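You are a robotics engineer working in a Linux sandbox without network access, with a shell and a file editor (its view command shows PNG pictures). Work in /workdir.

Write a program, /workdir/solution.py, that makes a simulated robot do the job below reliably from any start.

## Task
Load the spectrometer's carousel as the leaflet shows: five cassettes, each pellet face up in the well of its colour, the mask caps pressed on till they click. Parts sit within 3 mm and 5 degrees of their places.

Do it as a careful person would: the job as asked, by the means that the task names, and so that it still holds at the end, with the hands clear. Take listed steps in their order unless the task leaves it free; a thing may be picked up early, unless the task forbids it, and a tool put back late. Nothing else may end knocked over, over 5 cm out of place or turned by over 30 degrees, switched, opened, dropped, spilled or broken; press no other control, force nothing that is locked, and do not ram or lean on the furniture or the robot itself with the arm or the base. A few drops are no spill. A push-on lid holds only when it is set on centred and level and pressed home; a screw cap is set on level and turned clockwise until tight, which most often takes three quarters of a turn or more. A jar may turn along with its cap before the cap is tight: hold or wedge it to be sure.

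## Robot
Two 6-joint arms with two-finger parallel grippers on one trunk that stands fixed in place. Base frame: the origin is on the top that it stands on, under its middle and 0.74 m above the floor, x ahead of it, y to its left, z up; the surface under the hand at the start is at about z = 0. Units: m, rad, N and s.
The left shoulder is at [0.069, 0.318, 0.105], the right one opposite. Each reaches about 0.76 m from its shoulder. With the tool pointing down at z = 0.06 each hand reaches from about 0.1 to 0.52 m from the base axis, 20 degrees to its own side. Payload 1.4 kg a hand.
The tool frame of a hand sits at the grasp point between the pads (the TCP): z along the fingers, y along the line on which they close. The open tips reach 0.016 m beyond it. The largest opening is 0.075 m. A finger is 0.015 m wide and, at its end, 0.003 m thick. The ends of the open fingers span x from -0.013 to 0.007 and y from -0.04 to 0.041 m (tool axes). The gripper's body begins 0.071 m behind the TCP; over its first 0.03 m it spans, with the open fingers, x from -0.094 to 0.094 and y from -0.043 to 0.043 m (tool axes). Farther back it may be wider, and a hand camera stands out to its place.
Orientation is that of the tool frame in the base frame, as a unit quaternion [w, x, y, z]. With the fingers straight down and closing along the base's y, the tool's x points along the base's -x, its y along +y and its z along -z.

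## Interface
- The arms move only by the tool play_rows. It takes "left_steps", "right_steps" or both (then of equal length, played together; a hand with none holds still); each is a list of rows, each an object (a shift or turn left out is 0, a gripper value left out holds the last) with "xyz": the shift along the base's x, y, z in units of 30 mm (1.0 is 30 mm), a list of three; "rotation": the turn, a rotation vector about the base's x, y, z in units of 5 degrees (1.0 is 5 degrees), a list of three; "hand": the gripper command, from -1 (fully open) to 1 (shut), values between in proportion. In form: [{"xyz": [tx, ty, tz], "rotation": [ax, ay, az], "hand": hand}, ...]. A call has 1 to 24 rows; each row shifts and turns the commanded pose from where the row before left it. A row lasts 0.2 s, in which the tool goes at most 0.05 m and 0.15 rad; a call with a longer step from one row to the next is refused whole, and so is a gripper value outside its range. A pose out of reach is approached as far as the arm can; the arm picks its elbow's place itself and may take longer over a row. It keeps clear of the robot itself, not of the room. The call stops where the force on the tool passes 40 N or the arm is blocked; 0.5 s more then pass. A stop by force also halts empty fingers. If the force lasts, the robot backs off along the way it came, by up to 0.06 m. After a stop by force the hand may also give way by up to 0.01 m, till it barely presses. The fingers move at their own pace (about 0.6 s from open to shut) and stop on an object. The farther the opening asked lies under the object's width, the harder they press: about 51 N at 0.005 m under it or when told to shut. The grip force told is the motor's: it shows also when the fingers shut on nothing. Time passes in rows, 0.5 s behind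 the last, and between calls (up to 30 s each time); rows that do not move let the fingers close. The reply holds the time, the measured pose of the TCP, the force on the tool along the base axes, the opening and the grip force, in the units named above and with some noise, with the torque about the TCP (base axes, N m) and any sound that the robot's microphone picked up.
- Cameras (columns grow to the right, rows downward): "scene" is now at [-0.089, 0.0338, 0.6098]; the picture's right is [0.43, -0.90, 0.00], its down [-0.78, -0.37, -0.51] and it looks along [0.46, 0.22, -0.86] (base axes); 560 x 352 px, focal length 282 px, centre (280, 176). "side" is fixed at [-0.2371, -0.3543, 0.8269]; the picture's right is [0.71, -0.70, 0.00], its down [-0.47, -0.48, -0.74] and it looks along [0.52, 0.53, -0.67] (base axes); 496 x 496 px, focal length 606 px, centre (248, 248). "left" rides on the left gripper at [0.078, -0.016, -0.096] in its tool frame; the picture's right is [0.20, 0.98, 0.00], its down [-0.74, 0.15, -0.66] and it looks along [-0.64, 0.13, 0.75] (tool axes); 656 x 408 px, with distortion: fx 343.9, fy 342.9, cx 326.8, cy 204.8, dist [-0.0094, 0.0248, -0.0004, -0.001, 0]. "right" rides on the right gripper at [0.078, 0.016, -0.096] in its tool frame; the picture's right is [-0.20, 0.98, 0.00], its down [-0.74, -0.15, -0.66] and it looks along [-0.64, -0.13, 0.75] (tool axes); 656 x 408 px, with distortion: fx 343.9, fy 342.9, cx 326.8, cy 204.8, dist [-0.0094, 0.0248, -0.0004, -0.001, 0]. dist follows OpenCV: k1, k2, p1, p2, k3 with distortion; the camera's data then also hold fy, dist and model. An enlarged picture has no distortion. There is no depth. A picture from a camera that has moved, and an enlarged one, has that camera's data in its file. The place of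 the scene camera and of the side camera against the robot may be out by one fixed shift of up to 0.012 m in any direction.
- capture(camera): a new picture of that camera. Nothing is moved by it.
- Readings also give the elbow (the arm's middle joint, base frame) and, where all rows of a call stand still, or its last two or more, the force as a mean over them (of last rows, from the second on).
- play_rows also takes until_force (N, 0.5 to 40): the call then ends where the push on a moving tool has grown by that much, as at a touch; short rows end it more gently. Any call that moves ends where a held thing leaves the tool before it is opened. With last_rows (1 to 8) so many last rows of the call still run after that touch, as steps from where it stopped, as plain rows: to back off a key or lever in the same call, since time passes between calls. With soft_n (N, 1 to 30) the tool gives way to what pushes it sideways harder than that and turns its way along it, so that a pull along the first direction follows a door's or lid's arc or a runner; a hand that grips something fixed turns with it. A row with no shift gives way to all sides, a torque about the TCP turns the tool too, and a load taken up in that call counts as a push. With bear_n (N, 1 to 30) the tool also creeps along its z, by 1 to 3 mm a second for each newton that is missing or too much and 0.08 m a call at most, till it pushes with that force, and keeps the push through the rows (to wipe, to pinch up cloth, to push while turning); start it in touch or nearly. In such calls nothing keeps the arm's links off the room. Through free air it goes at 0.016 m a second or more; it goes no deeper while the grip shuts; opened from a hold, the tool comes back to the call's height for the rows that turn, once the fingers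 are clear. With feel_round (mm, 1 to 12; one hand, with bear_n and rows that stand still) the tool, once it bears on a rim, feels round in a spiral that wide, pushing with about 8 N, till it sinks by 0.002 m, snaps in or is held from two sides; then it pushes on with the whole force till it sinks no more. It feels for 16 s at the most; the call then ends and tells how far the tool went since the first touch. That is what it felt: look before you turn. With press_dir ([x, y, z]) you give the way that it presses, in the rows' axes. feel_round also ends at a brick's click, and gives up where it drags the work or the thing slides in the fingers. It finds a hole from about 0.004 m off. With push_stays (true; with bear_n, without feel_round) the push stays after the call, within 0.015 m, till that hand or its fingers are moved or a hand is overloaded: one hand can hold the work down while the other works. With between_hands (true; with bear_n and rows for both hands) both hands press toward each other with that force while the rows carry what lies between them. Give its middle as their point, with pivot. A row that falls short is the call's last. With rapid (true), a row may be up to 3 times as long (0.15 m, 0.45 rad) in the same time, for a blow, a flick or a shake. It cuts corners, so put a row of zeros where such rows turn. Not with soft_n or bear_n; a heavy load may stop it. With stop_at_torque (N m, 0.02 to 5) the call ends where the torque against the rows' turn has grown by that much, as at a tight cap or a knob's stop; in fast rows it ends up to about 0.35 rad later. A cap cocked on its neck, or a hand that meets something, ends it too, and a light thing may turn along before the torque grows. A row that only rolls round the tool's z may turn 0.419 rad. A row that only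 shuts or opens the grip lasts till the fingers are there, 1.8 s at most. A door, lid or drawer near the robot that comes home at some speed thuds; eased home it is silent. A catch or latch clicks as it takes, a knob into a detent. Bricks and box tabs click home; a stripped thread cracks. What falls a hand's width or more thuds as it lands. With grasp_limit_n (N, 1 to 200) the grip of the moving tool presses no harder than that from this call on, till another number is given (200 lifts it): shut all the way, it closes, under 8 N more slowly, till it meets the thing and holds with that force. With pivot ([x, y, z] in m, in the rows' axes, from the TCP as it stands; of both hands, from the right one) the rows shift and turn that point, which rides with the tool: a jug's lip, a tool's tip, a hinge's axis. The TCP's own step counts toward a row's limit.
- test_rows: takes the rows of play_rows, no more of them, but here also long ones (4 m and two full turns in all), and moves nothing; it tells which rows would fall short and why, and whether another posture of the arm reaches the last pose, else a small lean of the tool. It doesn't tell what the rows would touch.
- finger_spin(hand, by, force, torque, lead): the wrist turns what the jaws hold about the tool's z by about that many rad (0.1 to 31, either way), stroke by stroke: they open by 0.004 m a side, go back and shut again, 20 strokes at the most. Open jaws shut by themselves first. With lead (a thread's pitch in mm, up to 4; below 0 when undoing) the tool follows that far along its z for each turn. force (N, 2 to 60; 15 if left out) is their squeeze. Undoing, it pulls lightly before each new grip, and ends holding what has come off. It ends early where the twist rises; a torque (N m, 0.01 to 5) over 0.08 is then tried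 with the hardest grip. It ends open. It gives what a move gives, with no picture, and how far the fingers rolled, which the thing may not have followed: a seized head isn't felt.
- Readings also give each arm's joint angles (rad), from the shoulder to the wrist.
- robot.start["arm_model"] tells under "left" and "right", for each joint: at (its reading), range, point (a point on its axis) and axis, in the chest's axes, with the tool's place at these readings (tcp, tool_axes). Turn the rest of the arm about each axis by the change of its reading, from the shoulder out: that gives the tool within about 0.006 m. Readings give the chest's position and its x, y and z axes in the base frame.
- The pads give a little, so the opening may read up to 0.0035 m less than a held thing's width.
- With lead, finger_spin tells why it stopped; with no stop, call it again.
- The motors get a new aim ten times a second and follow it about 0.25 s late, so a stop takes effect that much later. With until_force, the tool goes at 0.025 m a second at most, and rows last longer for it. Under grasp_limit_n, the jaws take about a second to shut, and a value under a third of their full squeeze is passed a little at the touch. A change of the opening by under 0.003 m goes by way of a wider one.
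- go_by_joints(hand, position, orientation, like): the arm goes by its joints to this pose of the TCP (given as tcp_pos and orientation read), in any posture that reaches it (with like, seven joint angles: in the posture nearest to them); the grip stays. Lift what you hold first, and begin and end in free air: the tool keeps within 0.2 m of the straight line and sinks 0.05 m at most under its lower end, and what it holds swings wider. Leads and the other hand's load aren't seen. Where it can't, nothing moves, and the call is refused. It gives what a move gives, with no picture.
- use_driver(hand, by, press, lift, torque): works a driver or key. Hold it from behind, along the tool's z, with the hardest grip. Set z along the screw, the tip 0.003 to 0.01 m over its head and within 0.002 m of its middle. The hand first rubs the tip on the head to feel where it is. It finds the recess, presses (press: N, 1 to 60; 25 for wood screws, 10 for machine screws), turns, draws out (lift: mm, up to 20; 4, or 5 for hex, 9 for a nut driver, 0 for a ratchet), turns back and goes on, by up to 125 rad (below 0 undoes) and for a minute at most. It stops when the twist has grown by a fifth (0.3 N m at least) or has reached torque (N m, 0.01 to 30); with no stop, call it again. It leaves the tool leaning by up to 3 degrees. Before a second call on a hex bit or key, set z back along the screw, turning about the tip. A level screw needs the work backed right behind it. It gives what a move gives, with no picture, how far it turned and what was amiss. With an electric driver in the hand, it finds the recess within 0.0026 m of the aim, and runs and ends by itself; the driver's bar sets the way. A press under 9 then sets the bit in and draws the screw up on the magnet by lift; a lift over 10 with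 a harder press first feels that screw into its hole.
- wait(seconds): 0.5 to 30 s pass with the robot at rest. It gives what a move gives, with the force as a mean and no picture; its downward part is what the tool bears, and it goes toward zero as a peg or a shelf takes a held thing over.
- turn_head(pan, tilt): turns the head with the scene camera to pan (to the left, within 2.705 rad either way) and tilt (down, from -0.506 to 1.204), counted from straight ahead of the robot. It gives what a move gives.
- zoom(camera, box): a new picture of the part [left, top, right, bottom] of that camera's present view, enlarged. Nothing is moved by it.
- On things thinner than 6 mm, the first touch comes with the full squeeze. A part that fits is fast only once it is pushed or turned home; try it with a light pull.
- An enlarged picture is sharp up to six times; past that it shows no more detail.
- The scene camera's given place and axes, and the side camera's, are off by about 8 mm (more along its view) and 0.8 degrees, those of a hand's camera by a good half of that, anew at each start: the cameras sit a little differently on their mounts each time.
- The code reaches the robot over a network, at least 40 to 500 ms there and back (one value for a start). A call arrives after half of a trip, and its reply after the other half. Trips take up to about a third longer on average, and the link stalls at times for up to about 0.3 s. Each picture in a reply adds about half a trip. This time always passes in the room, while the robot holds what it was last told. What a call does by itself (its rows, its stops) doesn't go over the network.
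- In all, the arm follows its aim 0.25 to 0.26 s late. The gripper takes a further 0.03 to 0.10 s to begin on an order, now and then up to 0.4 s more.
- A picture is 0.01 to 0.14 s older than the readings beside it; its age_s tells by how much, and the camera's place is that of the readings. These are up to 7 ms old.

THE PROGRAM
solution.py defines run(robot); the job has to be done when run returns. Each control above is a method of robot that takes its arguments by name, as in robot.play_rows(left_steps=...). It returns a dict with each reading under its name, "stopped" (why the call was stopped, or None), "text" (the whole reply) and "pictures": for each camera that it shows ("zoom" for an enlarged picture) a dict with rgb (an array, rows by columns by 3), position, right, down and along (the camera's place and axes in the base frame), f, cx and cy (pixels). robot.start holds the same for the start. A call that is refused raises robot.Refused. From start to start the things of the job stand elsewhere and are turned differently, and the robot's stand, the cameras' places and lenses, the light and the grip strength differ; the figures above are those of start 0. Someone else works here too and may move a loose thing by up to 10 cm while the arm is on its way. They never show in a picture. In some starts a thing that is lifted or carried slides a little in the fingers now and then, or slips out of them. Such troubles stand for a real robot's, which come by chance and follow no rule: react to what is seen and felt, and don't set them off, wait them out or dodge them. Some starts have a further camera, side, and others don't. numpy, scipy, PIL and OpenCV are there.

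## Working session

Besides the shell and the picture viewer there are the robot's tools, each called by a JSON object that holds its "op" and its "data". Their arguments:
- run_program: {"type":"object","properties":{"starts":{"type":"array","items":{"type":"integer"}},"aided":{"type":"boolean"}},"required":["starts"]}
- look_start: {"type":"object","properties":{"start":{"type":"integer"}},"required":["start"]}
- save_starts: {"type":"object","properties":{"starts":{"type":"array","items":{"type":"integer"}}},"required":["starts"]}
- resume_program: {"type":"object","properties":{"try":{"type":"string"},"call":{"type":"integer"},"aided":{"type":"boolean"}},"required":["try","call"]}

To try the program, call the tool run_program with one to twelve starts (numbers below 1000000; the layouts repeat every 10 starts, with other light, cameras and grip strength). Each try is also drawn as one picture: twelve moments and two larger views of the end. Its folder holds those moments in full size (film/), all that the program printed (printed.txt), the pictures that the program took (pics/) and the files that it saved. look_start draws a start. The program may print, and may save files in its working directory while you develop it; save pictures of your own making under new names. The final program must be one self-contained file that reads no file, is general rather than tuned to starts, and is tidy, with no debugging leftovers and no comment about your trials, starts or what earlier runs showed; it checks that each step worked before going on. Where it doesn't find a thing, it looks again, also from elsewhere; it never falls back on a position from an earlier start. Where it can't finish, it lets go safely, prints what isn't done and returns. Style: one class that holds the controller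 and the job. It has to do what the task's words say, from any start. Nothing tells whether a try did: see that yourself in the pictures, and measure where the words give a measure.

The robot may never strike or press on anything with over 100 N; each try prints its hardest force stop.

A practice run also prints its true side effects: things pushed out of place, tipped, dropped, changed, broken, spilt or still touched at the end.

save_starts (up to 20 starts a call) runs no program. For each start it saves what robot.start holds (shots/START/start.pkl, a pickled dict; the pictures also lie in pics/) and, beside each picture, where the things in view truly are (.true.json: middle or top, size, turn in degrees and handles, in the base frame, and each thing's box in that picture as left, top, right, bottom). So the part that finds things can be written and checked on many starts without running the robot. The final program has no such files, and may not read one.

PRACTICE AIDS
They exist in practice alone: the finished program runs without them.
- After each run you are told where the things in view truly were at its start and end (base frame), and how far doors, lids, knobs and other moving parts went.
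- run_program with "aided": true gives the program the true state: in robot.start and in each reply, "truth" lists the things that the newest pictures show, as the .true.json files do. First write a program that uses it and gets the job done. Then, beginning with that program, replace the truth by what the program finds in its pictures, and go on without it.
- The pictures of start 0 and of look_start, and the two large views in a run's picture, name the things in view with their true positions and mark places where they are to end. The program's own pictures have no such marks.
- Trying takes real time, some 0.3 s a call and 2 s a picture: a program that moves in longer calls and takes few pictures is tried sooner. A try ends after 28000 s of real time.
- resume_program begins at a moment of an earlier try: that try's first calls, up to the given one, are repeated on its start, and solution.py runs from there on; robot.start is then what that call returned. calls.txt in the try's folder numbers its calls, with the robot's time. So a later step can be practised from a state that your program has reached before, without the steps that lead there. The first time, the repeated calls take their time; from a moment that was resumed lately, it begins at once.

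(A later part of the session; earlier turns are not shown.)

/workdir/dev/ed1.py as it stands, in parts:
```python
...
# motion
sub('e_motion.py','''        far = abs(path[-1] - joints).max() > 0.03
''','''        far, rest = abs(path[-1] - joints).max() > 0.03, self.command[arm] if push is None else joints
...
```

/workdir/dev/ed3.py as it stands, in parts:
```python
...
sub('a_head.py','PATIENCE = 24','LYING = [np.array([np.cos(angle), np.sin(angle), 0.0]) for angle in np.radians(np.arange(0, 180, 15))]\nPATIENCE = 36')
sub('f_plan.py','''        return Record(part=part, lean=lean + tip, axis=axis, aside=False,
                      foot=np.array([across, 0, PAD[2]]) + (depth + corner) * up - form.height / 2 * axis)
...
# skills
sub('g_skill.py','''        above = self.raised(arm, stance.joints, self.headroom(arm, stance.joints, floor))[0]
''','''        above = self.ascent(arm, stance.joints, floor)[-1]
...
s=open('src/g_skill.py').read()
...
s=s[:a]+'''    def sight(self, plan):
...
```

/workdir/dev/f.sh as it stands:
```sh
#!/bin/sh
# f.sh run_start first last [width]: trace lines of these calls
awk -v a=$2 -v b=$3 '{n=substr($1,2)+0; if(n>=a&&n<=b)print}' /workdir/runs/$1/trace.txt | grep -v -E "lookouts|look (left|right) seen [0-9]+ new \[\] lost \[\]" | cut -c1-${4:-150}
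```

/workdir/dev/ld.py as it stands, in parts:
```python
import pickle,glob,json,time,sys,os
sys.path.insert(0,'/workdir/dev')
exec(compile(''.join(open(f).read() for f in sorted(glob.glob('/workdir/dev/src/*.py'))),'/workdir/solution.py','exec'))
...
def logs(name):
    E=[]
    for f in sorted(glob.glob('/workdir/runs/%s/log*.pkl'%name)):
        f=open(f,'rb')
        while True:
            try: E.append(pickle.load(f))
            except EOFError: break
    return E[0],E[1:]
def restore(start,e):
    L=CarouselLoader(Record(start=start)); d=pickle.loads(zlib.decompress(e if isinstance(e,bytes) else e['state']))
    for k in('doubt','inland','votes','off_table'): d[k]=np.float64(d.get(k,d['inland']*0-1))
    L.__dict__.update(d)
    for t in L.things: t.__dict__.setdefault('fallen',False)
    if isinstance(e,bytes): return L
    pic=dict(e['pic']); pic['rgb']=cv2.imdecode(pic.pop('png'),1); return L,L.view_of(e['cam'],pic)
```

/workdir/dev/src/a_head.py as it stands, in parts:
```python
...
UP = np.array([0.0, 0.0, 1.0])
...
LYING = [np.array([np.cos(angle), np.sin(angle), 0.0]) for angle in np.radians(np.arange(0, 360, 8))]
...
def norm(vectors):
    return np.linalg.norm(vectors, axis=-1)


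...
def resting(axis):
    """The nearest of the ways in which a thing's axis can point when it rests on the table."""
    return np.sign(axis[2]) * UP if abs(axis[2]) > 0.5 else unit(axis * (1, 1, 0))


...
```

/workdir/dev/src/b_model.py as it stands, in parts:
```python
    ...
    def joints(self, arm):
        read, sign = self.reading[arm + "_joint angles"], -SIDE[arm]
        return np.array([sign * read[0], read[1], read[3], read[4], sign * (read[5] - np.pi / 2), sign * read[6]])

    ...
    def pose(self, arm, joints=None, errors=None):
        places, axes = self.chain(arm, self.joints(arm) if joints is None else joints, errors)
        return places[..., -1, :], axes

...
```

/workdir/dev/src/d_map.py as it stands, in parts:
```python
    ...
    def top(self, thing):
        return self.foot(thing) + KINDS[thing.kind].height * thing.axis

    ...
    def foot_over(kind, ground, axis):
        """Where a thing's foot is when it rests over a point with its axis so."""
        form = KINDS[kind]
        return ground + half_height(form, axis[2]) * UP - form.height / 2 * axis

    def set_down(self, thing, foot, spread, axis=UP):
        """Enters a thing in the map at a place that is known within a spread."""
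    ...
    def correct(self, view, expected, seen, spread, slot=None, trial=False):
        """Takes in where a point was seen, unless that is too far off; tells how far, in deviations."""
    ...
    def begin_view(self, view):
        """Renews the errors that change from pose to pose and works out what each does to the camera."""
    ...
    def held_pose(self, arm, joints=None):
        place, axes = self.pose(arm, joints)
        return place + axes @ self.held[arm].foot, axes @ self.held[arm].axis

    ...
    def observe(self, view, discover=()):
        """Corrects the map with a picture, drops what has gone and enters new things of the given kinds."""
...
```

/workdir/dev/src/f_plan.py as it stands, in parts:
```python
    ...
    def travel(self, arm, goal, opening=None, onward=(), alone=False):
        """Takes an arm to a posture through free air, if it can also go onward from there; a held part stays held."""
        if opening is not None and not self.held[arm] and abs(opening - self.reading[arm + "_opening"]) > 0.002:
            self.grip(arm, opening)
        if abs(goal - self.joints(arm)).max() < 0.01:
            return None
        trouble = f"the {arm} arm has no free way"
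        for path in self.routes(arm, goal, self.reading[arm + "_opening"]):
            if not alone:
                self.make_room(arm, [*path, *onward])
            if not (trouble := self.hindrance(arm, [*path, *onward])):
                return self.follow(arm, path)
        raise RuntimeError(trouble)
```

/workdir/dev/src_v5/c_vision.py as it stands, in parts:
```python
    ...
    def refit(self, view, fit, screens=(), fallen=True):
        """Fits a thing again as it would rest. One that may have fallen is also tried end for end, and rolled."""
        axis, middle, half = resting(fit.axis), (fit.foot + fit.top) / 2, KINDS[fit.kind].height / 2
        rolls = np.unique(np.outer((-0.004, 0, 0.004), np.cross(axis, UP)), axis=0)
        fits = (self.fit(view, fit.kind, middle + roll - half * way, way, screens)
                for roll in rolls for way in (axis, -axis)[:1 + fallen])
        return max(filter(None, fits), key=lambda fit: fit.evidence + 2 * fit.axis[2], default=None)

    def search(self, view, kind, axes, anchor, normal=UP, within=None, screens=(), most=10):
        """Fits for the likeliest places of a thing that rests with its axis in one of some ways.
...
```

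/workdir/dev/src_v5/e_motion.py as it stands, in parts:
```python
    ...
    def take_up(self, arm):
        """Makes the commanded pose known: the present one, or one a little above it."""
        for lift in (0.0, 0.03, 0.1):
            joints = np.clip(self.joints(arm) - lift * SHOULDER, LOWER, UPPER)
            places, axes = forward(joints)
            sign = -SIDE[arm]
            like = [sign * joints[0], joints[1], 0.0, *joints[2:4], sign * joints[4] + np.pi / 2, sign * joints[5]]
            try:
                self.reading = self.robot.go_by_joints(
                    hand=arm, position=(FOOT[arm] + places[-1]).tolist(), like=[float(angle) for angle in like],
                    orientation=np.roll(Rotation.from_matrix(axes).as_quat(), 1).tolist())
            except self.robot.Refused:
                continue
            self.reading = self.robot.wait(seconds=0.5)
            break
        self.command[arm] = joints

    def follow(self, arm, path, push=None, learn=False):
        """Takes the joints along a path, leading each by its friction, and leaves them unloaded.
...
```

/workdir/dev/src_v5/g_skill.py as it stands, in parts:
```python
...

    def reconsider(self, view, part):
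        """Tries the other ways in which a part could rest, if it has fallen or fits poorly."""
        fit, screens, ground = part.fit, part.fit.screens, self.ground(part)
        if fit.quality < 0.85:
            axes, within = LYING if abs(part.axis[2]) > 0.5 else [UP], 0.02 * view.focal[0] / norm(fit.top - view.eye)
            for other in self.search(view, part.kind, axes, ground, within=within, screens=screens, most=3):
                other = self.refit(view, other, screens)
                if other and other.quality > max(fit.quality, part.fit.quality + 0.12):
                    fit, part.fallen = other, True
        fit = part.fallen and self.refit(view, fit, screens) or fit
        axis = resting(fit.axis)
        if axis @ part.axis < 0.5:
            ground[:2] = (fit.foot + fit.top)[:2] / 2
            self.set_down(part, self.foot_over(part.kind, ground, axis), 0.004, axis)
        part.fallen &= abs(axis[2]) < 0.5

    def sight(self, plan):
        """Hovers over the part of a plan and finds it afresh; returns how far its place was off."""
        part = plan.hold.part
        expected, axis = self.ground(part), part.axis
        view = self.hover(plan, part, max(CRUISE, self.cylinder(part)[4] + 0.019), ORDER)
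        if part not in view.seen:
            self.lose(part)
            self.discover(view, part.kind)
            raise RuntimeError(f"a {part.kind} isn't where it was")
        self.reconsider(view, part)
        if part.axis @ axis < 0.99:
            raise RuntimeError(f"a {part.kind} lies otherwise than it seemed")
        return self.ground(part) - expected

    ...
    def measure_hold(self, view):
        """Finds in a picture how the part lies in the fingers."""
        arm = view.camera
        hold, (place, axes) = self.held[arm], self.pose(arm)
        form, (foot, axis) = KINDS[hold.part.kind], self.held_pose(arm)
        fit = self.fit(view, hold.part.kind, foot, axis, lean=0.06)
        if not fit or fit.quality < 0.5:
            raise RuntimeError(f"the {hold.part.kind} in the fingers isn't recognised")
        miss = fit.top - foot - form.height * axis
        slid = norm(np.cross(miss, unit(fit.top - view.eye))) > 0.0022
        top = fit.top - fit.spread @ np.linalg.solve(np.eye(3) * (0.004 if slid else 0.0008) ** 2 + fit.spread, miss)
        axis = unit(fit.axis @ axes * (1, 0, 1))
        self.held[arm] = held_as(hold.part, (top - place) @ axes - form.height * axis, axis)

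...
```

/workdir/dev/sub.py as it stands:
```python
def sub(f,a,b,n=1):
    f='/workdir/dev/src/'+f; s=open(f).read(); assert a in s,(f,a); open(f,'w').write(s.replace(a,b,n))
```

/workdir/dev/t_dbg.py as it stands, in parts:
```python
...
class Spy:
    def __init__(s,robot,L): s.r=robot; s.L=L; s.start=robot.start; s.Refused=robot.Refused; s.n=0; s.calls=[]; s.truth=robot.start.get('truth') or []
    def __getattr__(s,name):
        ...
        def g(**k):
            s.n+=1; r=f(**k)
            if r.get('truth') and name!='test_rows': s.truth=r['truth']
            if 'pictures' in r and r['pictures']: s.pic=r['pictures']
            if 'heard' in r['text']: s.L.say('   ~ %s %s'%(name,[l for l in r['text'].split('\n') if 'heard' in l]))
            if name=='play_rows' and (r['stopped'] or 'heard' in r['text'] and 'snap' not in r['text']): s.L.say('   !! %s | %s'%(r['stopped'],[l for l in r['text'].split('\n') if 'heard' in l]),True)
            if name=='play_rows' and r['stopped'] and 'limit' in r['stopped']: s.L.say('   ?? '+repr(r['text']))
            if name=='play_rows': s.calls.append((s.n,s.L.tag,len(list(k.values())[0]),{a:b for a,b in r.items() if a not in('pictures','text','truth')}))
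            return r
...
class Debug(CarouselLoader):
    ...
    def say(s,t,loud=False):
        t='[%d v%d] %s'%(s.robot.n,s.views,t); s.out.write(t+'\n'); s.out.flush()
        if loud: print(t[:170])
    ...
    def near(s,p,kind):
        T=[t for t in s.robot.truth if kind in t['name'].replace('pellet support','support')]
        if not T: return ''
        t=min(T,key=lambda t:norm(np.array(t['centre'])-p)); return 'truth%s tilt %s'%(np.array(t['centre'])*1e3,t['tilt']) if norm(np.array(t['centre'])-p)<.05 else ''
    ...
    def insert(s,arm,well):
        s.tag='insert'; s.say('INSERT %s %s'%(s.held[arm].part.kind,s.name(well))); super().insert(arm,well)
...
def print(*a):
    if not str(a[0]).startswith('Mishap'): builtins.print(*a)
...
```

```bash
cd /workdir/dev; export OMP_NUM_THREADS=1 OPENBLAS_NUM_THREADS=1; cat > /tmp/ed.py <<'E'
import sys; sys.path.insert(0,'/workdir/dev')
from sub import sub
sub('e_motion.py','''        for lift in (0.0, 0.03, 0.1):
''','''        self.command[arm] = self.joints(arm)
        for lift in (0.0, 0.03, 0.1):
''')
sub('e_motion.py','''            self.reading = self.robot.wait(seconds=0.5)
            break
        self.command[arm] = joints
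''','''            self.reading, self.command[arm] = self.robot.wait(seconds=0.5), joints
            break
''')
sub('f_plan.py','''                return self.follow(arm, path)
''','''                self.follow(arm, path)
                return self.take_up(arm)
''')
sub('g_skill.py','''        fit = self.fit(view, hold.part.kind, foot, axis, lean=0.06)
        if not fit or fit.quality < 0.5:
''','''        fits = (self.fit(view, hold.part.kind, foot - slide * axis, axis, lean=0.06) for slide in (0, 0.004, 0.008))
        fit = max(filter(None, fits), key=lambda fit: fit.quality - 20 * norm(fit.foot - foot), default=None)
        if not fit or fit.quality < 0.5:
''')
sub('../t_dbg.py','''            if name=='play_rows': s.calls''','''            if name in('play_rows','go_by_joints'):
                odd=[l[:200] for l in r['text'].split('\\n') if (l.split(':')[0] not in s.keys or ' row' in l) and 'heard' not in l]; s.keys.update(l.split(':')[0] for l in odd)
                if odd and s.n>6: s.L.say('   ## %s %s'%(name,odd))
            if name=='go_by_joints' and s.L.command.get(k['hand']) is not None:
                a=k['hand']; q=s.L.joints(a); s.L.say('   sync %s moved %.1f'%(a,norm(np.array(r[a+'_tcp_pos'])-s.L.reading[a+'_tcp_pos'])*1e3)) if norm(np.array(r[a+'_tcp_pos'])-s.L.reading[a+'_tcp_pos'])>.003 else 0
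            if name=='play_rows': s.calls''')
sub('../t_dbg.py',"s.n=0; s.calls=[];","s.n=0; s.calls=[]; s.keys=set();")
E
python3 /tmp/ed.py; cat > y5.py <<'E'
"""y5.py runs: hold measurement from several starts"""
from ld import *
for d in sorted(sum((glob.glob('/workdir/runs/%s'%r) for r in sys.argv[1:]),[])):
    start,E=logs(os.path.basename(d)); n=0; Q=[]
    for i,e in enumerate(E):
        if e['tag']!='insert' or e['cam']=='scene' or not pickle.loads(zlib.decompress(e['state']))['held'][e['cam']]: continue
        L,v=restore(start,e); L.begin_view(v); h=L.held[v.camera]; foot,axis=L.held_pose(v.camera); n+=1
        F=[L.fit(v,h.part.kind,foot-s*axis,axis,lean=.06) for s in (0,.004,.008)]
        b=max(filter(None,F),key=lambda f:f.quality-20*norm(f.foot-foot)); Q.append(b.quality)
        if b.quality<.6 or norm(b.top-F[0].top)>.001 or norm(b.foot-foot)>.003: print(' ',i+1,h.part.kind,['%.2f%s %s'%(f.quality,'*'*(f is b),(f.foot-foot)*1e3) for f in F if f])
    print(d[-11:],n,np.percentile(Q,[0,10,50])*100)
E
python3 y5.py '037_*'
```

```text
  103 cap ['0.80* [-3.3  0.2  0.5]', '0.78 [-3.3  0.2  0.5]', '0.34 [ 8.4  0.3 -9. ]']
  104 cap ['0.90* [-3.2  0.4  0.4]', '0.89 [-3.1  0.4  0.4]', '0.40 [  8.4   0.4 -10.3]']
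  116 cap ['0.94 [-3.1  0.3  0.1]', '0.94* [-3.1  0.3  0.1]', '0.23 [ 6.8  1.7 -9. ]']
037_start46 23 [63.6 71.3 85.2]
  83 pellet ['0.97* [-3.4  0.4  1.9]', '0.56 [ 2.6  0.7 -6. ]', '0.38 [-2.6  0.6 -6.6]']
037_start61 23 [74.1 79.8 91.1]
  73 support ['0.69 [-0.8  0.2  0.7]', '0.72* [-0.2  0.1 -0.3]', '0.58 [ 4.2  0.3 -7.5]']
  76 pellet ['0.79 [-0.4  0.2 -0.2]', '0.91* [-2.6  0.4 -0.2]', '0.58 [ 2.6  0.5 -5.9]']
037_start62 20 [68.7 69.5 85.2]
  62 pellet ['0.83 [-1.5  0.6 -0.3]', '0.87* [-3.4  0.6 -0.6]', '0.54 [ 1.7  0.5 -6.9]']
  65 pellet ['0.87* [-3.7  1.7  0.9]', '0.74 [ 1.4 -0.2 -5.1]', '0.65 [ 2.5  0.1 -5.9]']
  68 pellet ['0.94* [-3.   0.1  1.6]', '0.59 [ 2.8  0.3 -6.9]', '0.60 [ 4.   1.  -7.9]']
  74 pellet ['0.94* [-3.8  0.5  1.6]', '0.62 [ 2.9  0.9 -6.8]', '0.65 [ 3.3  0.7 -7.1]']
037_start64 21 [78.8 82.4 89.5]
  88 pellet ['0.76* [-3.7  1.   1.6]', '0.60 [ 0.7  0.7 -5.5]', '0.57 [ 1.7  0.5 -6.2]']
  91 cap ['0.24 [-0.5  0.3  1. ]', '0.88* [-1.9  0.2 -6.2]', '0.87 [-1.8  0.2 -6.3]']
  92 cap ['0.19 [-0.7  0.1  1.4]', '0.95* [-2.   0.2 -6.2]', '0.94 [-2.   0.2 -6.2]']
  93 cap ['0.34 [-0.1  0.7 -1.1]', '0.87 [-2.   0.2 -6.2]', '0.87* [-2.   0.2 -6.2]']
  94 cap ['0.25 [-0.8  0.1  0.3]', '0.94* [-2.   0.2 -6.2]', '0.94 [-2.   0.2 -6.2]']
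  95 cap ['0.32 [-0.5  0.5 -0.7]', '0.84 [-1.8  0.3 -6.3]', '0.85* [-1.6  0.3 -6.3]']
  96 cap ['0.24 [-0.8  0.1  0.1]', '0.93 [-2.1  0.2 -6.2]', '0.95* [-2.   0.2 -6.2]']
037_start66 27 [75.  80.4 90.8]
037_start70 21 [74.7 78.9 88.4]
  45 support ['0.73 [-1.  -0.6  1.6]', '0.74* [-0.3 -0.2  0.2]', '0.56 [ 4.   2.5 -6.9]']
  60 pellet ['0.91* [-2.9 -1.1  1.2]', '0.65 [-1.2 -1.4 -4.9]', '0.53 [ 0.2 -0.4 -6. ]']
  63 pellet ['0.88* [-2.8 -2.1  0.5]', '0.59 [ 0.4  0.5 -5.4]', '0.69 [ 1.8  2.  -6.6]']
037_start73 21 [73.4 76.5 88.6]
  60 pellet ['0.85 [-1.5 -0.7  1. ]', '0.94* [-2.5 -0.8  0.4]', '0.60 [ 2.9  0.4 -6.9]']
  63 pellet ['0.68 [-1.6 -1.1 -0.2]', '0.85* [-3.  -1.6 -1.2]', '0.62 [ 2.7  0.8 -7. ]']
  66 pellet ['0.71 [-1.4 -0.6  1.5]', '0.76* [-3.3 -0.6  1.5]', '0.47 [ 0.2 -0.1 -9.8]']
  69 pellet ['0.94* [-2.6 -3.1  2.2]', '0.73 [-1.4 -2.3 -0. ]', '0.38 [ -0.1  -0.3 -10.2]']
037_start75 21 [61.  63.7 81.6]
  56 pellet ['0.91 [-0.8  0.5 -0.3]', '0.97* [-3.2  0.9  0.3]', '0.53 [ 2.6  0.2 -7.5]']
  62 pellet ['0.94* [-3.2  0.4  1.8]', '0.50 [ 3.   0.4 -6. ]', '0.35 [-1.3  0.7 -8.3]']
037_start77 20 [75.8 79.2 88.4]
  17 body ['0.93* [-2.3  1.3  1.7]', '0.88 [-2.2  1.3  1.5]', '0.32 [ 1.   0.3 -8.8]']
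  79 pellet ['0.76* [-2.7  1.2  1.3]', '0.47 [ 0.1  0.1 -4.5]', '0.41 [-2.9  0.8 -6.7]']
037_start78 23 [72.7 76.  89.8]
```

```bash
cd /workdir/dev; export OMP_NUM_THREADS=1 OPENBLAS_NUM_THREADS=1; cat > /tmp/ed.py <<'E'
import sys; sys.path.insert(0,'/workdir/dev')
from sub import sub
sub('g_skill.py','''        fits = (self.fit(view, hold.part.kind, foot - slide * axis, axis, lean=0.06) for slide in (0, 0.004, 0.008))
        fit = max(filter(None, fits), key=lambda fit: fit.quality - 20 * norm(fit.foot - foot), default=None)
        if not fit or fit.quality < 0.5:
            raise RuntimeError(f"the {hold.part.kind} in the fingers isn't recognised")
''','''        for slide, least in ((0.0, 0.6), (0.005, 0.75), (0.009, 0.75), (0.0, 0.5)):
            fit = self.fit(view, hold.part.kind, foot - slide * axis, axis, lean=0.06)
            if fit and fit.quality > least:
                break
        else:
            raise RuntimeError(f"the {hold.part.kind} in the fingers isn't recognised")
''')
E
python3 /tmp/ed.py; ./f.sh 037_start78 60 90 170; ./f.sh 037_start46 695 715 170;  ./f.sh 037_start61 742 760 170; python3 tv.py 037_start78 18 19 20
```

```text
[62 v17]   settle [-0.2  1.3 -1.8] -> [-0.1  0.2 -0. ] in 3
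[63 v17]   entered [-0.6  0.2  2.9] (mouth 8)
[64 v17]   seated [-0.3  1.2  2.9] snap False F [-2.2, 0.7, 0.0] truth[433. 191.  42.] tilt 0
[68 v18]   check off [0.6 0.1] lean [2.1 0.3] q 0.75 truth[433. 190.  38.] tilt 0
[68 v18] PICK left body[445.5 463.6] cost 0.4 lean 0.30 open 66 q [ 25.  21. 100.  35.   1.  -3.]
[71 v19] RECOVER RuntimeError: a body lies otherwise than it seemed
[71 v19] PICK left body[507.4 393.9] cost 0.6 lean 0.10 open 66 q [14. 40. 70. 58.  1. -3.]
[74 v20]   look left seen 5 new ['body[449.3 468. ]'] lost ['body[461.3 476.9]~[ 0.8  0.6 -0. ]'] missing []
[74 v20]   sight [0.5 0.  0. ] q 0.91 truth[499. 392.  16.] tilt 0
[79 v20]   settle [ 0.6  1.5 -2.8] -> [ 1.  -0.2 -0.7] in 4
[83 v20]   settle [0.4 1.1 0.9] -> [ 0.9  0.4 -0.8] in 3
[85 v20]   held w 50.3 foot err [ 0.9  0.  -0.9]
[85 v20] INSERT body orange well[383.2 132.2]
[88 v21]   hold dfoot [0.6 0.3 0.1] daxis [-0.1  0.   0. ] at [393.2  89.6  74.3] truth[385.  90.  75.] tilt 0
[89 v21]   settle [ 0.  -0.2 -0.5] -> [ 0.1 -0.2 -0. ] in 0
[90 v21]   entered [-0.1  0.4  4. ] (mouth 8)
[696 v110]   settle [ 2.6 -0.4  2.7] -> [-0.2 -0.5 -0. ] in 6
[697 v110]   entered [-0.5 -0.3  1.7] (mouth 8)
[697 v110]   before press: snapped False body truth[375. 203.  38.] tilt 0
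[698 v110]    ~ play_rows ['heard: snap']
[699 v110]   seated [-0.6  0.1  0.3] snap True F [-3.8, 1.6, 8.7] 
[703 v111]   check off [-0.3 -0.7] lean [0.3 0.1] q 0.90 
[703 v111] PICK left cap[277.4  -5.6] cost 0.1 lean 0.30 open 69 q [-52.  20. 103.  43.   1.   0.]
[706 v112]   look left seen 1 new ['cap[336.2  32.5]'] lost [] missing []
[709 v113]   look left seen 1 new [] lost ['cap[277.4  -5.6]'] missing []
[709 v113] RECOVER RuntimeError: a cap isn't where it was
[709 v113] PICK left cap[335.6  31.5] cost 0.4 lean 0.50 open 69 q [-46.  16. 111.  32. -15. -30.]
[712 v114]   sight [1.  0.3 0. ] q 0.92 
[714 v114]   settle [ 3.5 -2.2  1.4] -> [-0.4 -0.6  0.1] in 1
[742 v99]   entered [-0.6  0.5 12.6] (mouth 21)
[744 v99]   settle [-3.1 -3.8  1.5] -> [ 0.3 -0.2  0.1] in 1
[745 v99]   entered [-0.1  1.   0.6] (mouth 8)
[745 v99]   before press: snapped False body truth[446. 132.  38.] tilt 0
[747 v99]    ~ play_rows ['heard: snap']
[747 v99]   seated [-2.7 -1.1 -1.3] snap True F [4.9, -0.1, 10.5] truth[445. 132.  62.] tilt 0
[751 v100]   check off [-0.5 -0.6] lean [ 0.4 -0.1] q 0.92 truth[445. 132.  62.] tilt 0
[751 v100] PICK left cap[273.2 -26.5] cost 0.1 lean 0.40 open 69 q [-57.  17. 107.  33.  -1.   1.]
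[754 v101]   look left seen 1 new [] lost ['cap[273.2 -26.5]'] missing ['cap']
[754 v101] RECOVER RuntimeError: a cap isn't where it was
[754 v101] EXPLORE ['cap']
[758 v102]   look left seen 7 new ['cap[216.6  40.2]'] lost [] missing []
[758 v102] PICK left cap[216.6  40.2] cost 0.2 lean 0.50 open 69 q [-58.  -5. 134.  23.  -1.   1.]
```

View /tmp/a.png

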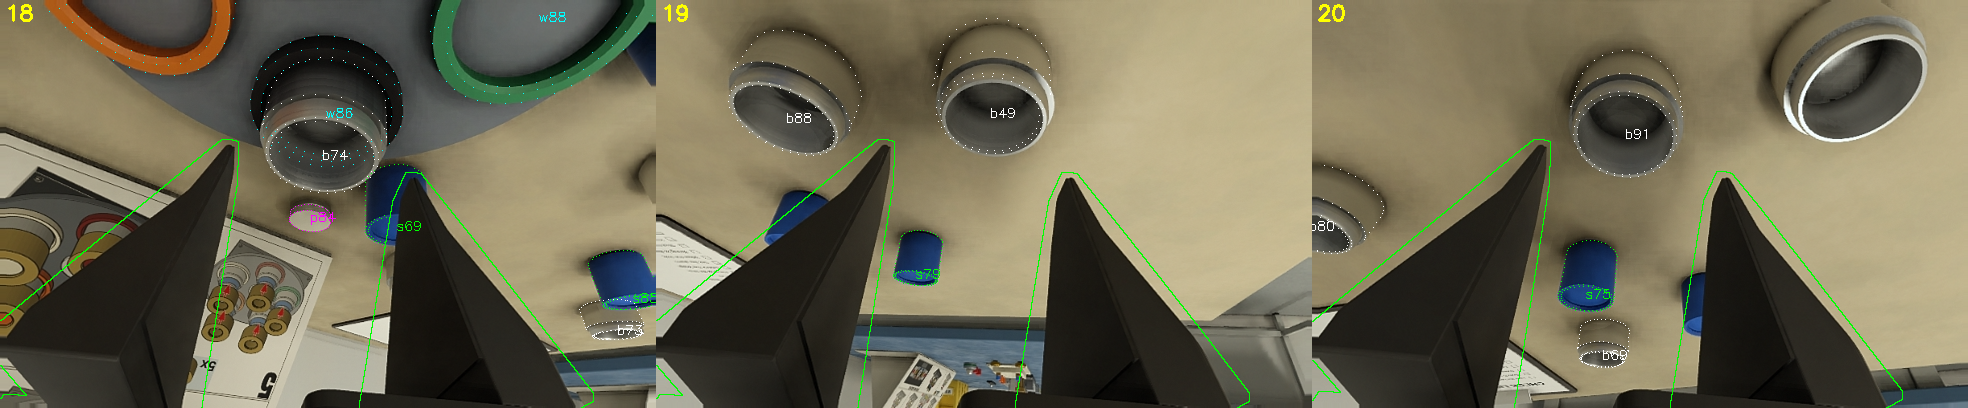

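```bash
cd /workdir/dev; export OMP_NUM_THREADS=1 OPENBLAS_NUM_THREADS=1; cat > /tmp/ed.py <<'E'
import sys; sys.path.insert(0,'/workdir/dev')
s=open('/workdir/dev/src/g_skill.py').read()
a=s.index('    def reconsider('); b=s.index('    def sight(')
s=s[:a]+'''    def reconsider(self, view, part):
        """Tries the other places and ways in which a part could rest, if it has fallen or fits poorly."""
        fit, screens, ground = part.fit, part.fit.screens, self.ground(part)
        within = 0.02 * view.focal[0] / norm(fit.top - view.eye)
        for axes in ([UP], LYING) if fit.quality < 0.85 else ():
            for other in self.search(view, part.kind, axes, ground, within=within, screens=screens, most=3):
                fallen = part.fallen or abs(other.axis @ part.axis) < 0.5
                other = self.refit(view, other, screens, fallen)
                if other and other.quality > max(fit.quality, part.fit.quality) + 0.12:
                    fit, part.fallen = other, fallen
        moved, fit = fit is not part.fit, part.fallen and self.refit(view, fit, screens) or fit
        axis = resting(fit.axis)
        if moved or axis @ part.axis < 0.5:
            ground[:2] = (fit.foot + fit.top)[:2] / 2
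            self.set_down(part, self.foot_over(part.kind, ground, axis), 0.01, axis)
            self.correct(view, self.top(part), fit.top, fit.spread, part.slot)
        part.fallen &= abs(axis[2]) < 0.5

'''+s[b:]
open('/workdir/dev/src/g_skill.py','w').write(s)
E
python3 /tmp/ed.py; cat > y6.py <<'E'
"""y6.py runs: what reconsider does in all pick views, for every loose part seen near the middle"""
from ld import *
for d in sorted(sum((glob.glob('/workdir/runs/%s'%r) for r in sys.argv[1:]),[])):
    start,E=logs(os.path.basename(d)); n=0; t0=time.time()
    for i,e in enumerate(E):
        if e['tag'] not in('pick','drag') or e['cam']=='scene': continue
        L,v=restore(start,e); L.observe(v); P=[t for t in v.seen if t.kind!='well' and not t.well]
        if not P: continue
        p=min(P,key=lambda t:norm(L.top(t)-L.pose(v.camera)[0])); q=p.fit.quality; g,ax=L.ground(p),p.axis; n+=q<.85
        L.reconsider(v,p)
        if norm(L.ground(p)-g)>1e-4 or ax@p.axis<.99:
            T=[t for t in e['truth'] if p.kind in t['name'].replace('pellet support','support')]; T=T and min(T,key=lambda t:norm(np.array(t['centre'])-g))
            print(' ',i+1,p.kind,'q %.2f'%q,ax,'->',p.axis,(L.ground(p)-g)*1e3,'tilt',T and T['tilt'])
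    print(d[-11:],n,'%.0fs'%(time.time()-t0))
E
(python3 y6.py '037_start[46]*' > /tmp/o1 &  python3 y6.py '037_start7*' '032_start45' > /tmp/o2; wait); cat /tmp/o1 /tmp/o2
```

```text
037_start46 6 18s
037_start61 10 29s
037_start62 12 35s
037_start64 3 12s
037_start66 2 11s
  59 pellet q 0.55 [0. 0. 1.] -> [-1.   0.1 -0. ] [ 6.9 -0.  -0. ] tilt 90
  62 pellet q 0.74 [0. 0. 1.] -> [-0.9  0.4  0. ] [-5.4  2.   0. ] tilt 90
  68 pellet q 0.70 [0. 0. 1.] -> [0.7 0.7 0. ] [-2.4 -2.7  0. ] tilt 90
  74 pellet q 0.58 [0. 0. 1.] -> [-0.7 -0.7 -0. ] [-3.9 -4.1  0. ] tilt 90
  80 pellet q 0.74 [0. 0. 1.] -> [0.7 0.7 0. ] [-2.2 -2.3  0. ] tilt 90
  86 pellet q 0.44 [0. 0. 1.] -> [-0.7 -0.8 -0. ] [-4.2 -4.3  0. ] tilt 90
  92 pellet q 0.47 [0. 0. 1.] -> [0.7 0.8 0. ] [-3.8 -4.5  0. ] tilt 90
032_start45 10 29s
037_start70 1 7s
037_start73 5 15s
037_start75 7 20s
037_start77 5 15s
  19 body q 0.49 [0. 0. 1.] -> [0. 0. 1.] [1.1 3.1 0. ] tilt 0
037_start78 4 17s
```

```bash
cd /workdir/dev; ls; ls src; wc -l src/*.py; cat build.sh; cat t_dbg.py
```

```text
ba.py
ba1.py
ba2.py
ba3.py
base0.py
base1.py
build.sh
calls.py
crop.py
dr.py
dv.py
dv2.py
e1.py
e2.py
e3.py
e4.py
e5.py
e6.py
ed1.py
ed2.py
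ed3.py
f.sh
f1.py
f2.py
fin.py
hs.py
kin.py
km.py
lay.py
ld.py
mkres.py
mp.py
ms.py
o1.py
o10.py
o2.py
o3.py
o4.py
o5.py
o6.py
o7.py
o8.py
o9.py
plot.py
pv.py
r1.py
r2.py
rec.sh
sh.py
sl.py
src
src_v1
src_v2
src_v3
src_v4
src_v5
st.py
sub.py
t1.py
t_collect.py
t_dbg.py
t_e1.py
t_e2.py
t_e3.py
t_h1.py
t_h2.py
t_h3.py
t_p.py
t_scan.py
t_state.py
t_x.py
tb.py
tb2.py
tc.py
tf.py
tl.py
tm.py
to.py
tp.py
tq.py
tq2.py
tv.py
ud.py
wl.py
x1.py
x2.py
x3.py
x4.py
y1.py
y2.py
y3.py
y4.py
y5.py
y6.py
a_head.py
b_model.py
c_vision.py
d_map.py
e_motion.py
f_plan.py
g_skill.py
h_job.py
z_run.py
   227 src/a_head.py
    91 src/b_model.py
   308 src/c_vision.py
   351 src/d_map.py
   137 src/e_motion.py
   283 src/f_plan.py
   246 src/g_skill.py
   204 src/h_job.py
     4 src/z_run.py
  1851 total
#!/bin/sh
# build.sh [tail.py]: assembles solution.py; with a tail, a practice version
cd /workdir/dev; cat src/*.py "$@" > ../solution.py; python3 -m py_compile ../solution.py && wc -l ../solution.py; rm -rf ../__pycache__


import pickle,time,traceback,zlib
np.set_printoptions(precision=1,suppress=True,linewidth=200)
class Spy:
    def __init__(s,robot,L): s.r=robot; s.L=L; s.start=robot.start; s.Refused=robot.Refused; s.n=0; s.calls=[]; s.keys=set(); s.truth=robot.start.get('truth') or []
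    def __getattr__(s,name):
        f=getattr(s.r,name)
        def g(**k):
            s.n+=1; r=f(**k)
            if r.get('truth') and name!='test_rows': s.truth=r['truth']
            if 'pictures' in r and r['pictures']: s.pic=r['pictures']
            if 'heard' in r['text']: s.L.say('   ~ %s %s'%(name,[l for l in r['text'].split('\n') if 'heard' in l]))
            if name=='play_rows' and (r['stopped'] or 'heard' in r['text'] and 'snap' not in r['text']): s.L.say('   !! %s | %s'%(r['stopped'],[l for l in r['text'].split('\n') if 'heard' in l]),True)
            if name=='play_rows' and r['stopped'] and 'limit' in r['stopped']: s.L.say('   ?? '+repr(r['text']))
            if name in('play_rows','go_by_joints'):
                odd=[l[:200] for l in r['text'].split('\n') if (l.split(':')[0] not in s.keys or ' row' in l) and 'heard' not in l]; s.keys.update(l.split(':')[0] for l in odd)
                if odd and s.n>6: s.L.say('   ## %s %s'%(name,odd))
            if name=='go_by_joints' and s.L.command.get(k['hand']) is not None:
                a=k['hand']; q=s.L.joints(a); s.L.say('   sync %s moved %.1f'%(a,norm(np.array(r[a+'_tcp_pos'])-s.L.reading[a+'_tcp_pos'])*1e3)) if norm(np.array(r[a+'_tcp_pos'])-s.L.reading[a+'_tcp_pos'])>.003 else 0
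            if name=='play_rows': s.calls.append((s.n,s.L.tag,len(list(k.values())[0]),{a:b for a,b in r.items() if a not in('pictures','text','truth')}))
            return r
        return g
class Debug(CarouselLoader):
    def __init__(s,robot):
        s.tag=''; s.t0=time.time(); s.out=open('trace.txt','w'); s.logf=open('log.pkl','wb'); s.views=0; s.depth=0
        pickle.dump(robot.start,s.logf); super().__init__(Spy(robot,s))
    def say(s,t,loud=False):
        t='[%d v%d] %s'%(s.robot.n,s.views,t); s.out.write(t+'\n'); s.out.flush()
        if loud: print(t[:170])
    def snap(s):
        d={k:v for k,v in s.__dict__.items() if k not in('robot','out','logf','last_view','reading')}
        for k in('doubt','inland','votes','off_table'): d[k]=np.float16(d[k])
        d['last_view']={k:v and Record(joints=getattr(v,'joints',None)) for k,v in s.last_view.items()}
        d['reading']={k:v for k,v in s.reading.items() if k not in('pictures','truth','arm_model')}
        return zlib.compress(pickle.dumps(d),1)
    def picture(s,camera,box=None):
        st=s.snap(); v=super().picture(camera,box); pic=dict(s.robot.pic['zoom' if box else camera]); pic['png']=cv2.imencode('.png',pic.pop('rgb'))[1]
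        pickle.dump(dict(cam=camera,tag=s.tag,pic=pic,state=st,truth=s.robot.truth,call=s.robot.n),s.logf); s.logf.flush(); s.views+=1
        if s.views%50==0: s.logf=open('log%d.pkl'%(s.views//50),'wb')
        return v
    def name(s,t): return '%s%s%s'%('' if t.colour=='plain' else t.colour+' ',t.kind,s.foot(t)[:2]*1e3)+('~%s'%t.axis if t.axis[2]<.5 else '')
    def look(s,camera,discover=(),box=None,focus=None):
        before=list(s.things); v=super().look(camera,discover,box,focus)
        s.say('  look %s seen %d new %s lost %s missing %s'%(camera,len(v.seen),[s.name(t) for t in s.things if t not in before] if camera!='scene' else '',[s.name(t) for t in before if t not in s.things],s.missing()))
        return v
    def near(s,p,kind):
        T=[t for t in s.robot.truth if kind in t['name'].replace('pellet support','support')]
        if not T: return ''
        t=min(T,key=lambda t:norm(np.array(t['centre'])-p)); return 'truth%s tilt %s'%(np.array(t['centre'])*1e3,t['tilt']) if norm(np.array(t['centre'])-p)<.05 else ''
    def desc(s,p):
        pl,ax=s.pose(p.arm,p.joints); return '%s %s cost %.1f lean %.2f open %.0f q %s'%(p.arm,s.name(p.hold.part),p.cost,np.arccos(-ax[2,2]),p.opening*1e3,np.degrees(p.joints).round())
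    def pick(s,p):
        s.tag='pick'; s.say('PICK %s%s'%(s.desc(p),(' ASIDE' if p.hold.aside else '')+(' axis %s'%p.hold.part.axis if p.hold.part.axis[2]<.5 else ''))); super().pick(p); h=s.held[p.arm]
        s.say('  held w %.1f foot err %s'%(s.reading[p.arm+'_opening']*1e3,(h.foot-p.hold.foot)*1e3))
    def drag(s,p):
        s.tag='drag'; s.say('DRAG %s F%.0f stroke %s %s'%(s.desc(p),p.force,p.stroke*1e3,s.near(s.top(p.hold.part),p.hold.part.kind))); super().drag(p); s.say('  dragged '+s.near(s.top(p.hold.part),p.hold.part.kind))
    def sight(s,p):
        d=super().sight(p); s.say('  sight %s q %.2f %s'%(d*1e3,p.hold.part.fit.quality,s.near(s.top(p.hold.part),p.hold.part.kind))); return d
    def settle(s,arm,point,target,tol,ahead=0.0):
        def err(a): pl,ax=s.pose(arm,s.joints(arm)+a*SHOULDER); return (pl+ax@point-target)*1e3
        n=s.robot.n; e=err(ahead); a=super().settle(arm,point,target,tol,ahead); s.say('  settle %s -> %s in %d'%(e,err(a),s.robot.n-n)); return a
    def measure_hold(s,view):
        h=s.held[view.camera]; f,a=h.foot.copy(),h.axis.copy(); super().measure_hold(view); h=s.held[view.camera]; p,ax=s.held_pose(view.camera)
        s.say('  hold dfoot %s daxis %s at %s %s'%((h.foot-f)*1e3,np.degrees(h.axis-a),(p+ax*KINDS[h.part.kind].height/2)*1e3,s.near(p,h.part.kind)))
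    def insert(s,arm,well):
        s.tag='insert'; s.say('INSERT %s %s'%(s.held[arm].part.kind,s.name(well))); super().insert(arm,well)
    def enter(s,arm,goal,seat,height):
        super().enter(arm,goal,seat,height); s.say('  entered %s (mouth %.0f)'%((s.held_pose(arm)[0]-seat)*1e3,height*1e3))
    def seat(s,arm,goal,seat):
        if s.held[arm].part.kind=='cap': s.say('  before press: snapped %s body %s'%(s.snapped,s.near(seat,'body')))
        try: super().seat(arm,goal,seat)
        finally: s.say('  seated %s snap %s F %s %s'%((s.held_pose(arm)[0]-seat)*1e3,s.snapped,s.reading[arm+'_ft_force'],s.near(seat+UP*.01,s.held[arm].part.kind)))
    def check_seat(s,stance,well,floor):
        part=well.stack[-1]
        try: super().check_seat(stance,well,floor)
        finally: s.say('  check off %s lean %s q %.2f %s'%((s.foot(part)-s.foot(well))[:2]*1e3,np.degrees(part.fit.axis[:2]),part.fit.quality,s.near(s.top(part),part.kind)))
    def set_aside(s,arm): s.tag='aside'; s.say('ASIDE'); super().set_aside(arm)
    def plan_aside(s,arm):
        t=time.time(); p=super().plan_aside(arm); s.say('  spot %s'%(p and '%s axis %s fall %.2f lean %.2f'%(p.spot*1e3,p.axis,p.fall,np.arccos(-s.pose(arm,p.joints)[1][2,2])))+' %.1fs'%(time.time()-t)); return p
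    def explore(s): s.tag='explore'; s.say('EXPLORE %s'%s.missing()); super().explore()
    def calibrate(s,arm):
        if arm in s.calibrated: return
        s.tag='cal'; s.say('CALIBRATE '+arm); super().calibrate(arm); e=s.state[BLOCK[arm]]; s.say('  base %s off %s mount %s'%(e[SHIFT]*1e3,np.degrees(e[OFFSET]),e[MOUNT_SHIFT]*1e3))
    def recover(s): s.say('RECOVER '+traceback.format_exc().strip().split('\n')[-1][:200]); super().recover()
    def lookouts(s,st,thing,floor):
        t=time.time(); r=super().lookouts(st,thing,floor); p=s.pose(st.arm,st.joints)[0]; s.say('  lookouts %s %.1fs'%([(s.pose(st.arm,j)[0]-p)*1e3 for j in r],time.time()-t)); return r
import builtins
def print(*a):
    if not str(a[0]).startswith('Mishap'): builtins.print(*a)
def run(robot):
    L=Debug(robot)
    try: L.load()
    except Exception: L.say(traceback.format_exc()); print(traceback.format_exc()[-600:])
    L.say('END stacks %s real %.0f sim %.0f'%([len(w.stack) for w in L.loose('well')],time.time()-L.t0,L.reading['clock']),True)
    pickle.dump(L.robot.calls,open('calls.pkl','wb')); pickle.dump(L.snap(),open('end.pkl','wb'))
```

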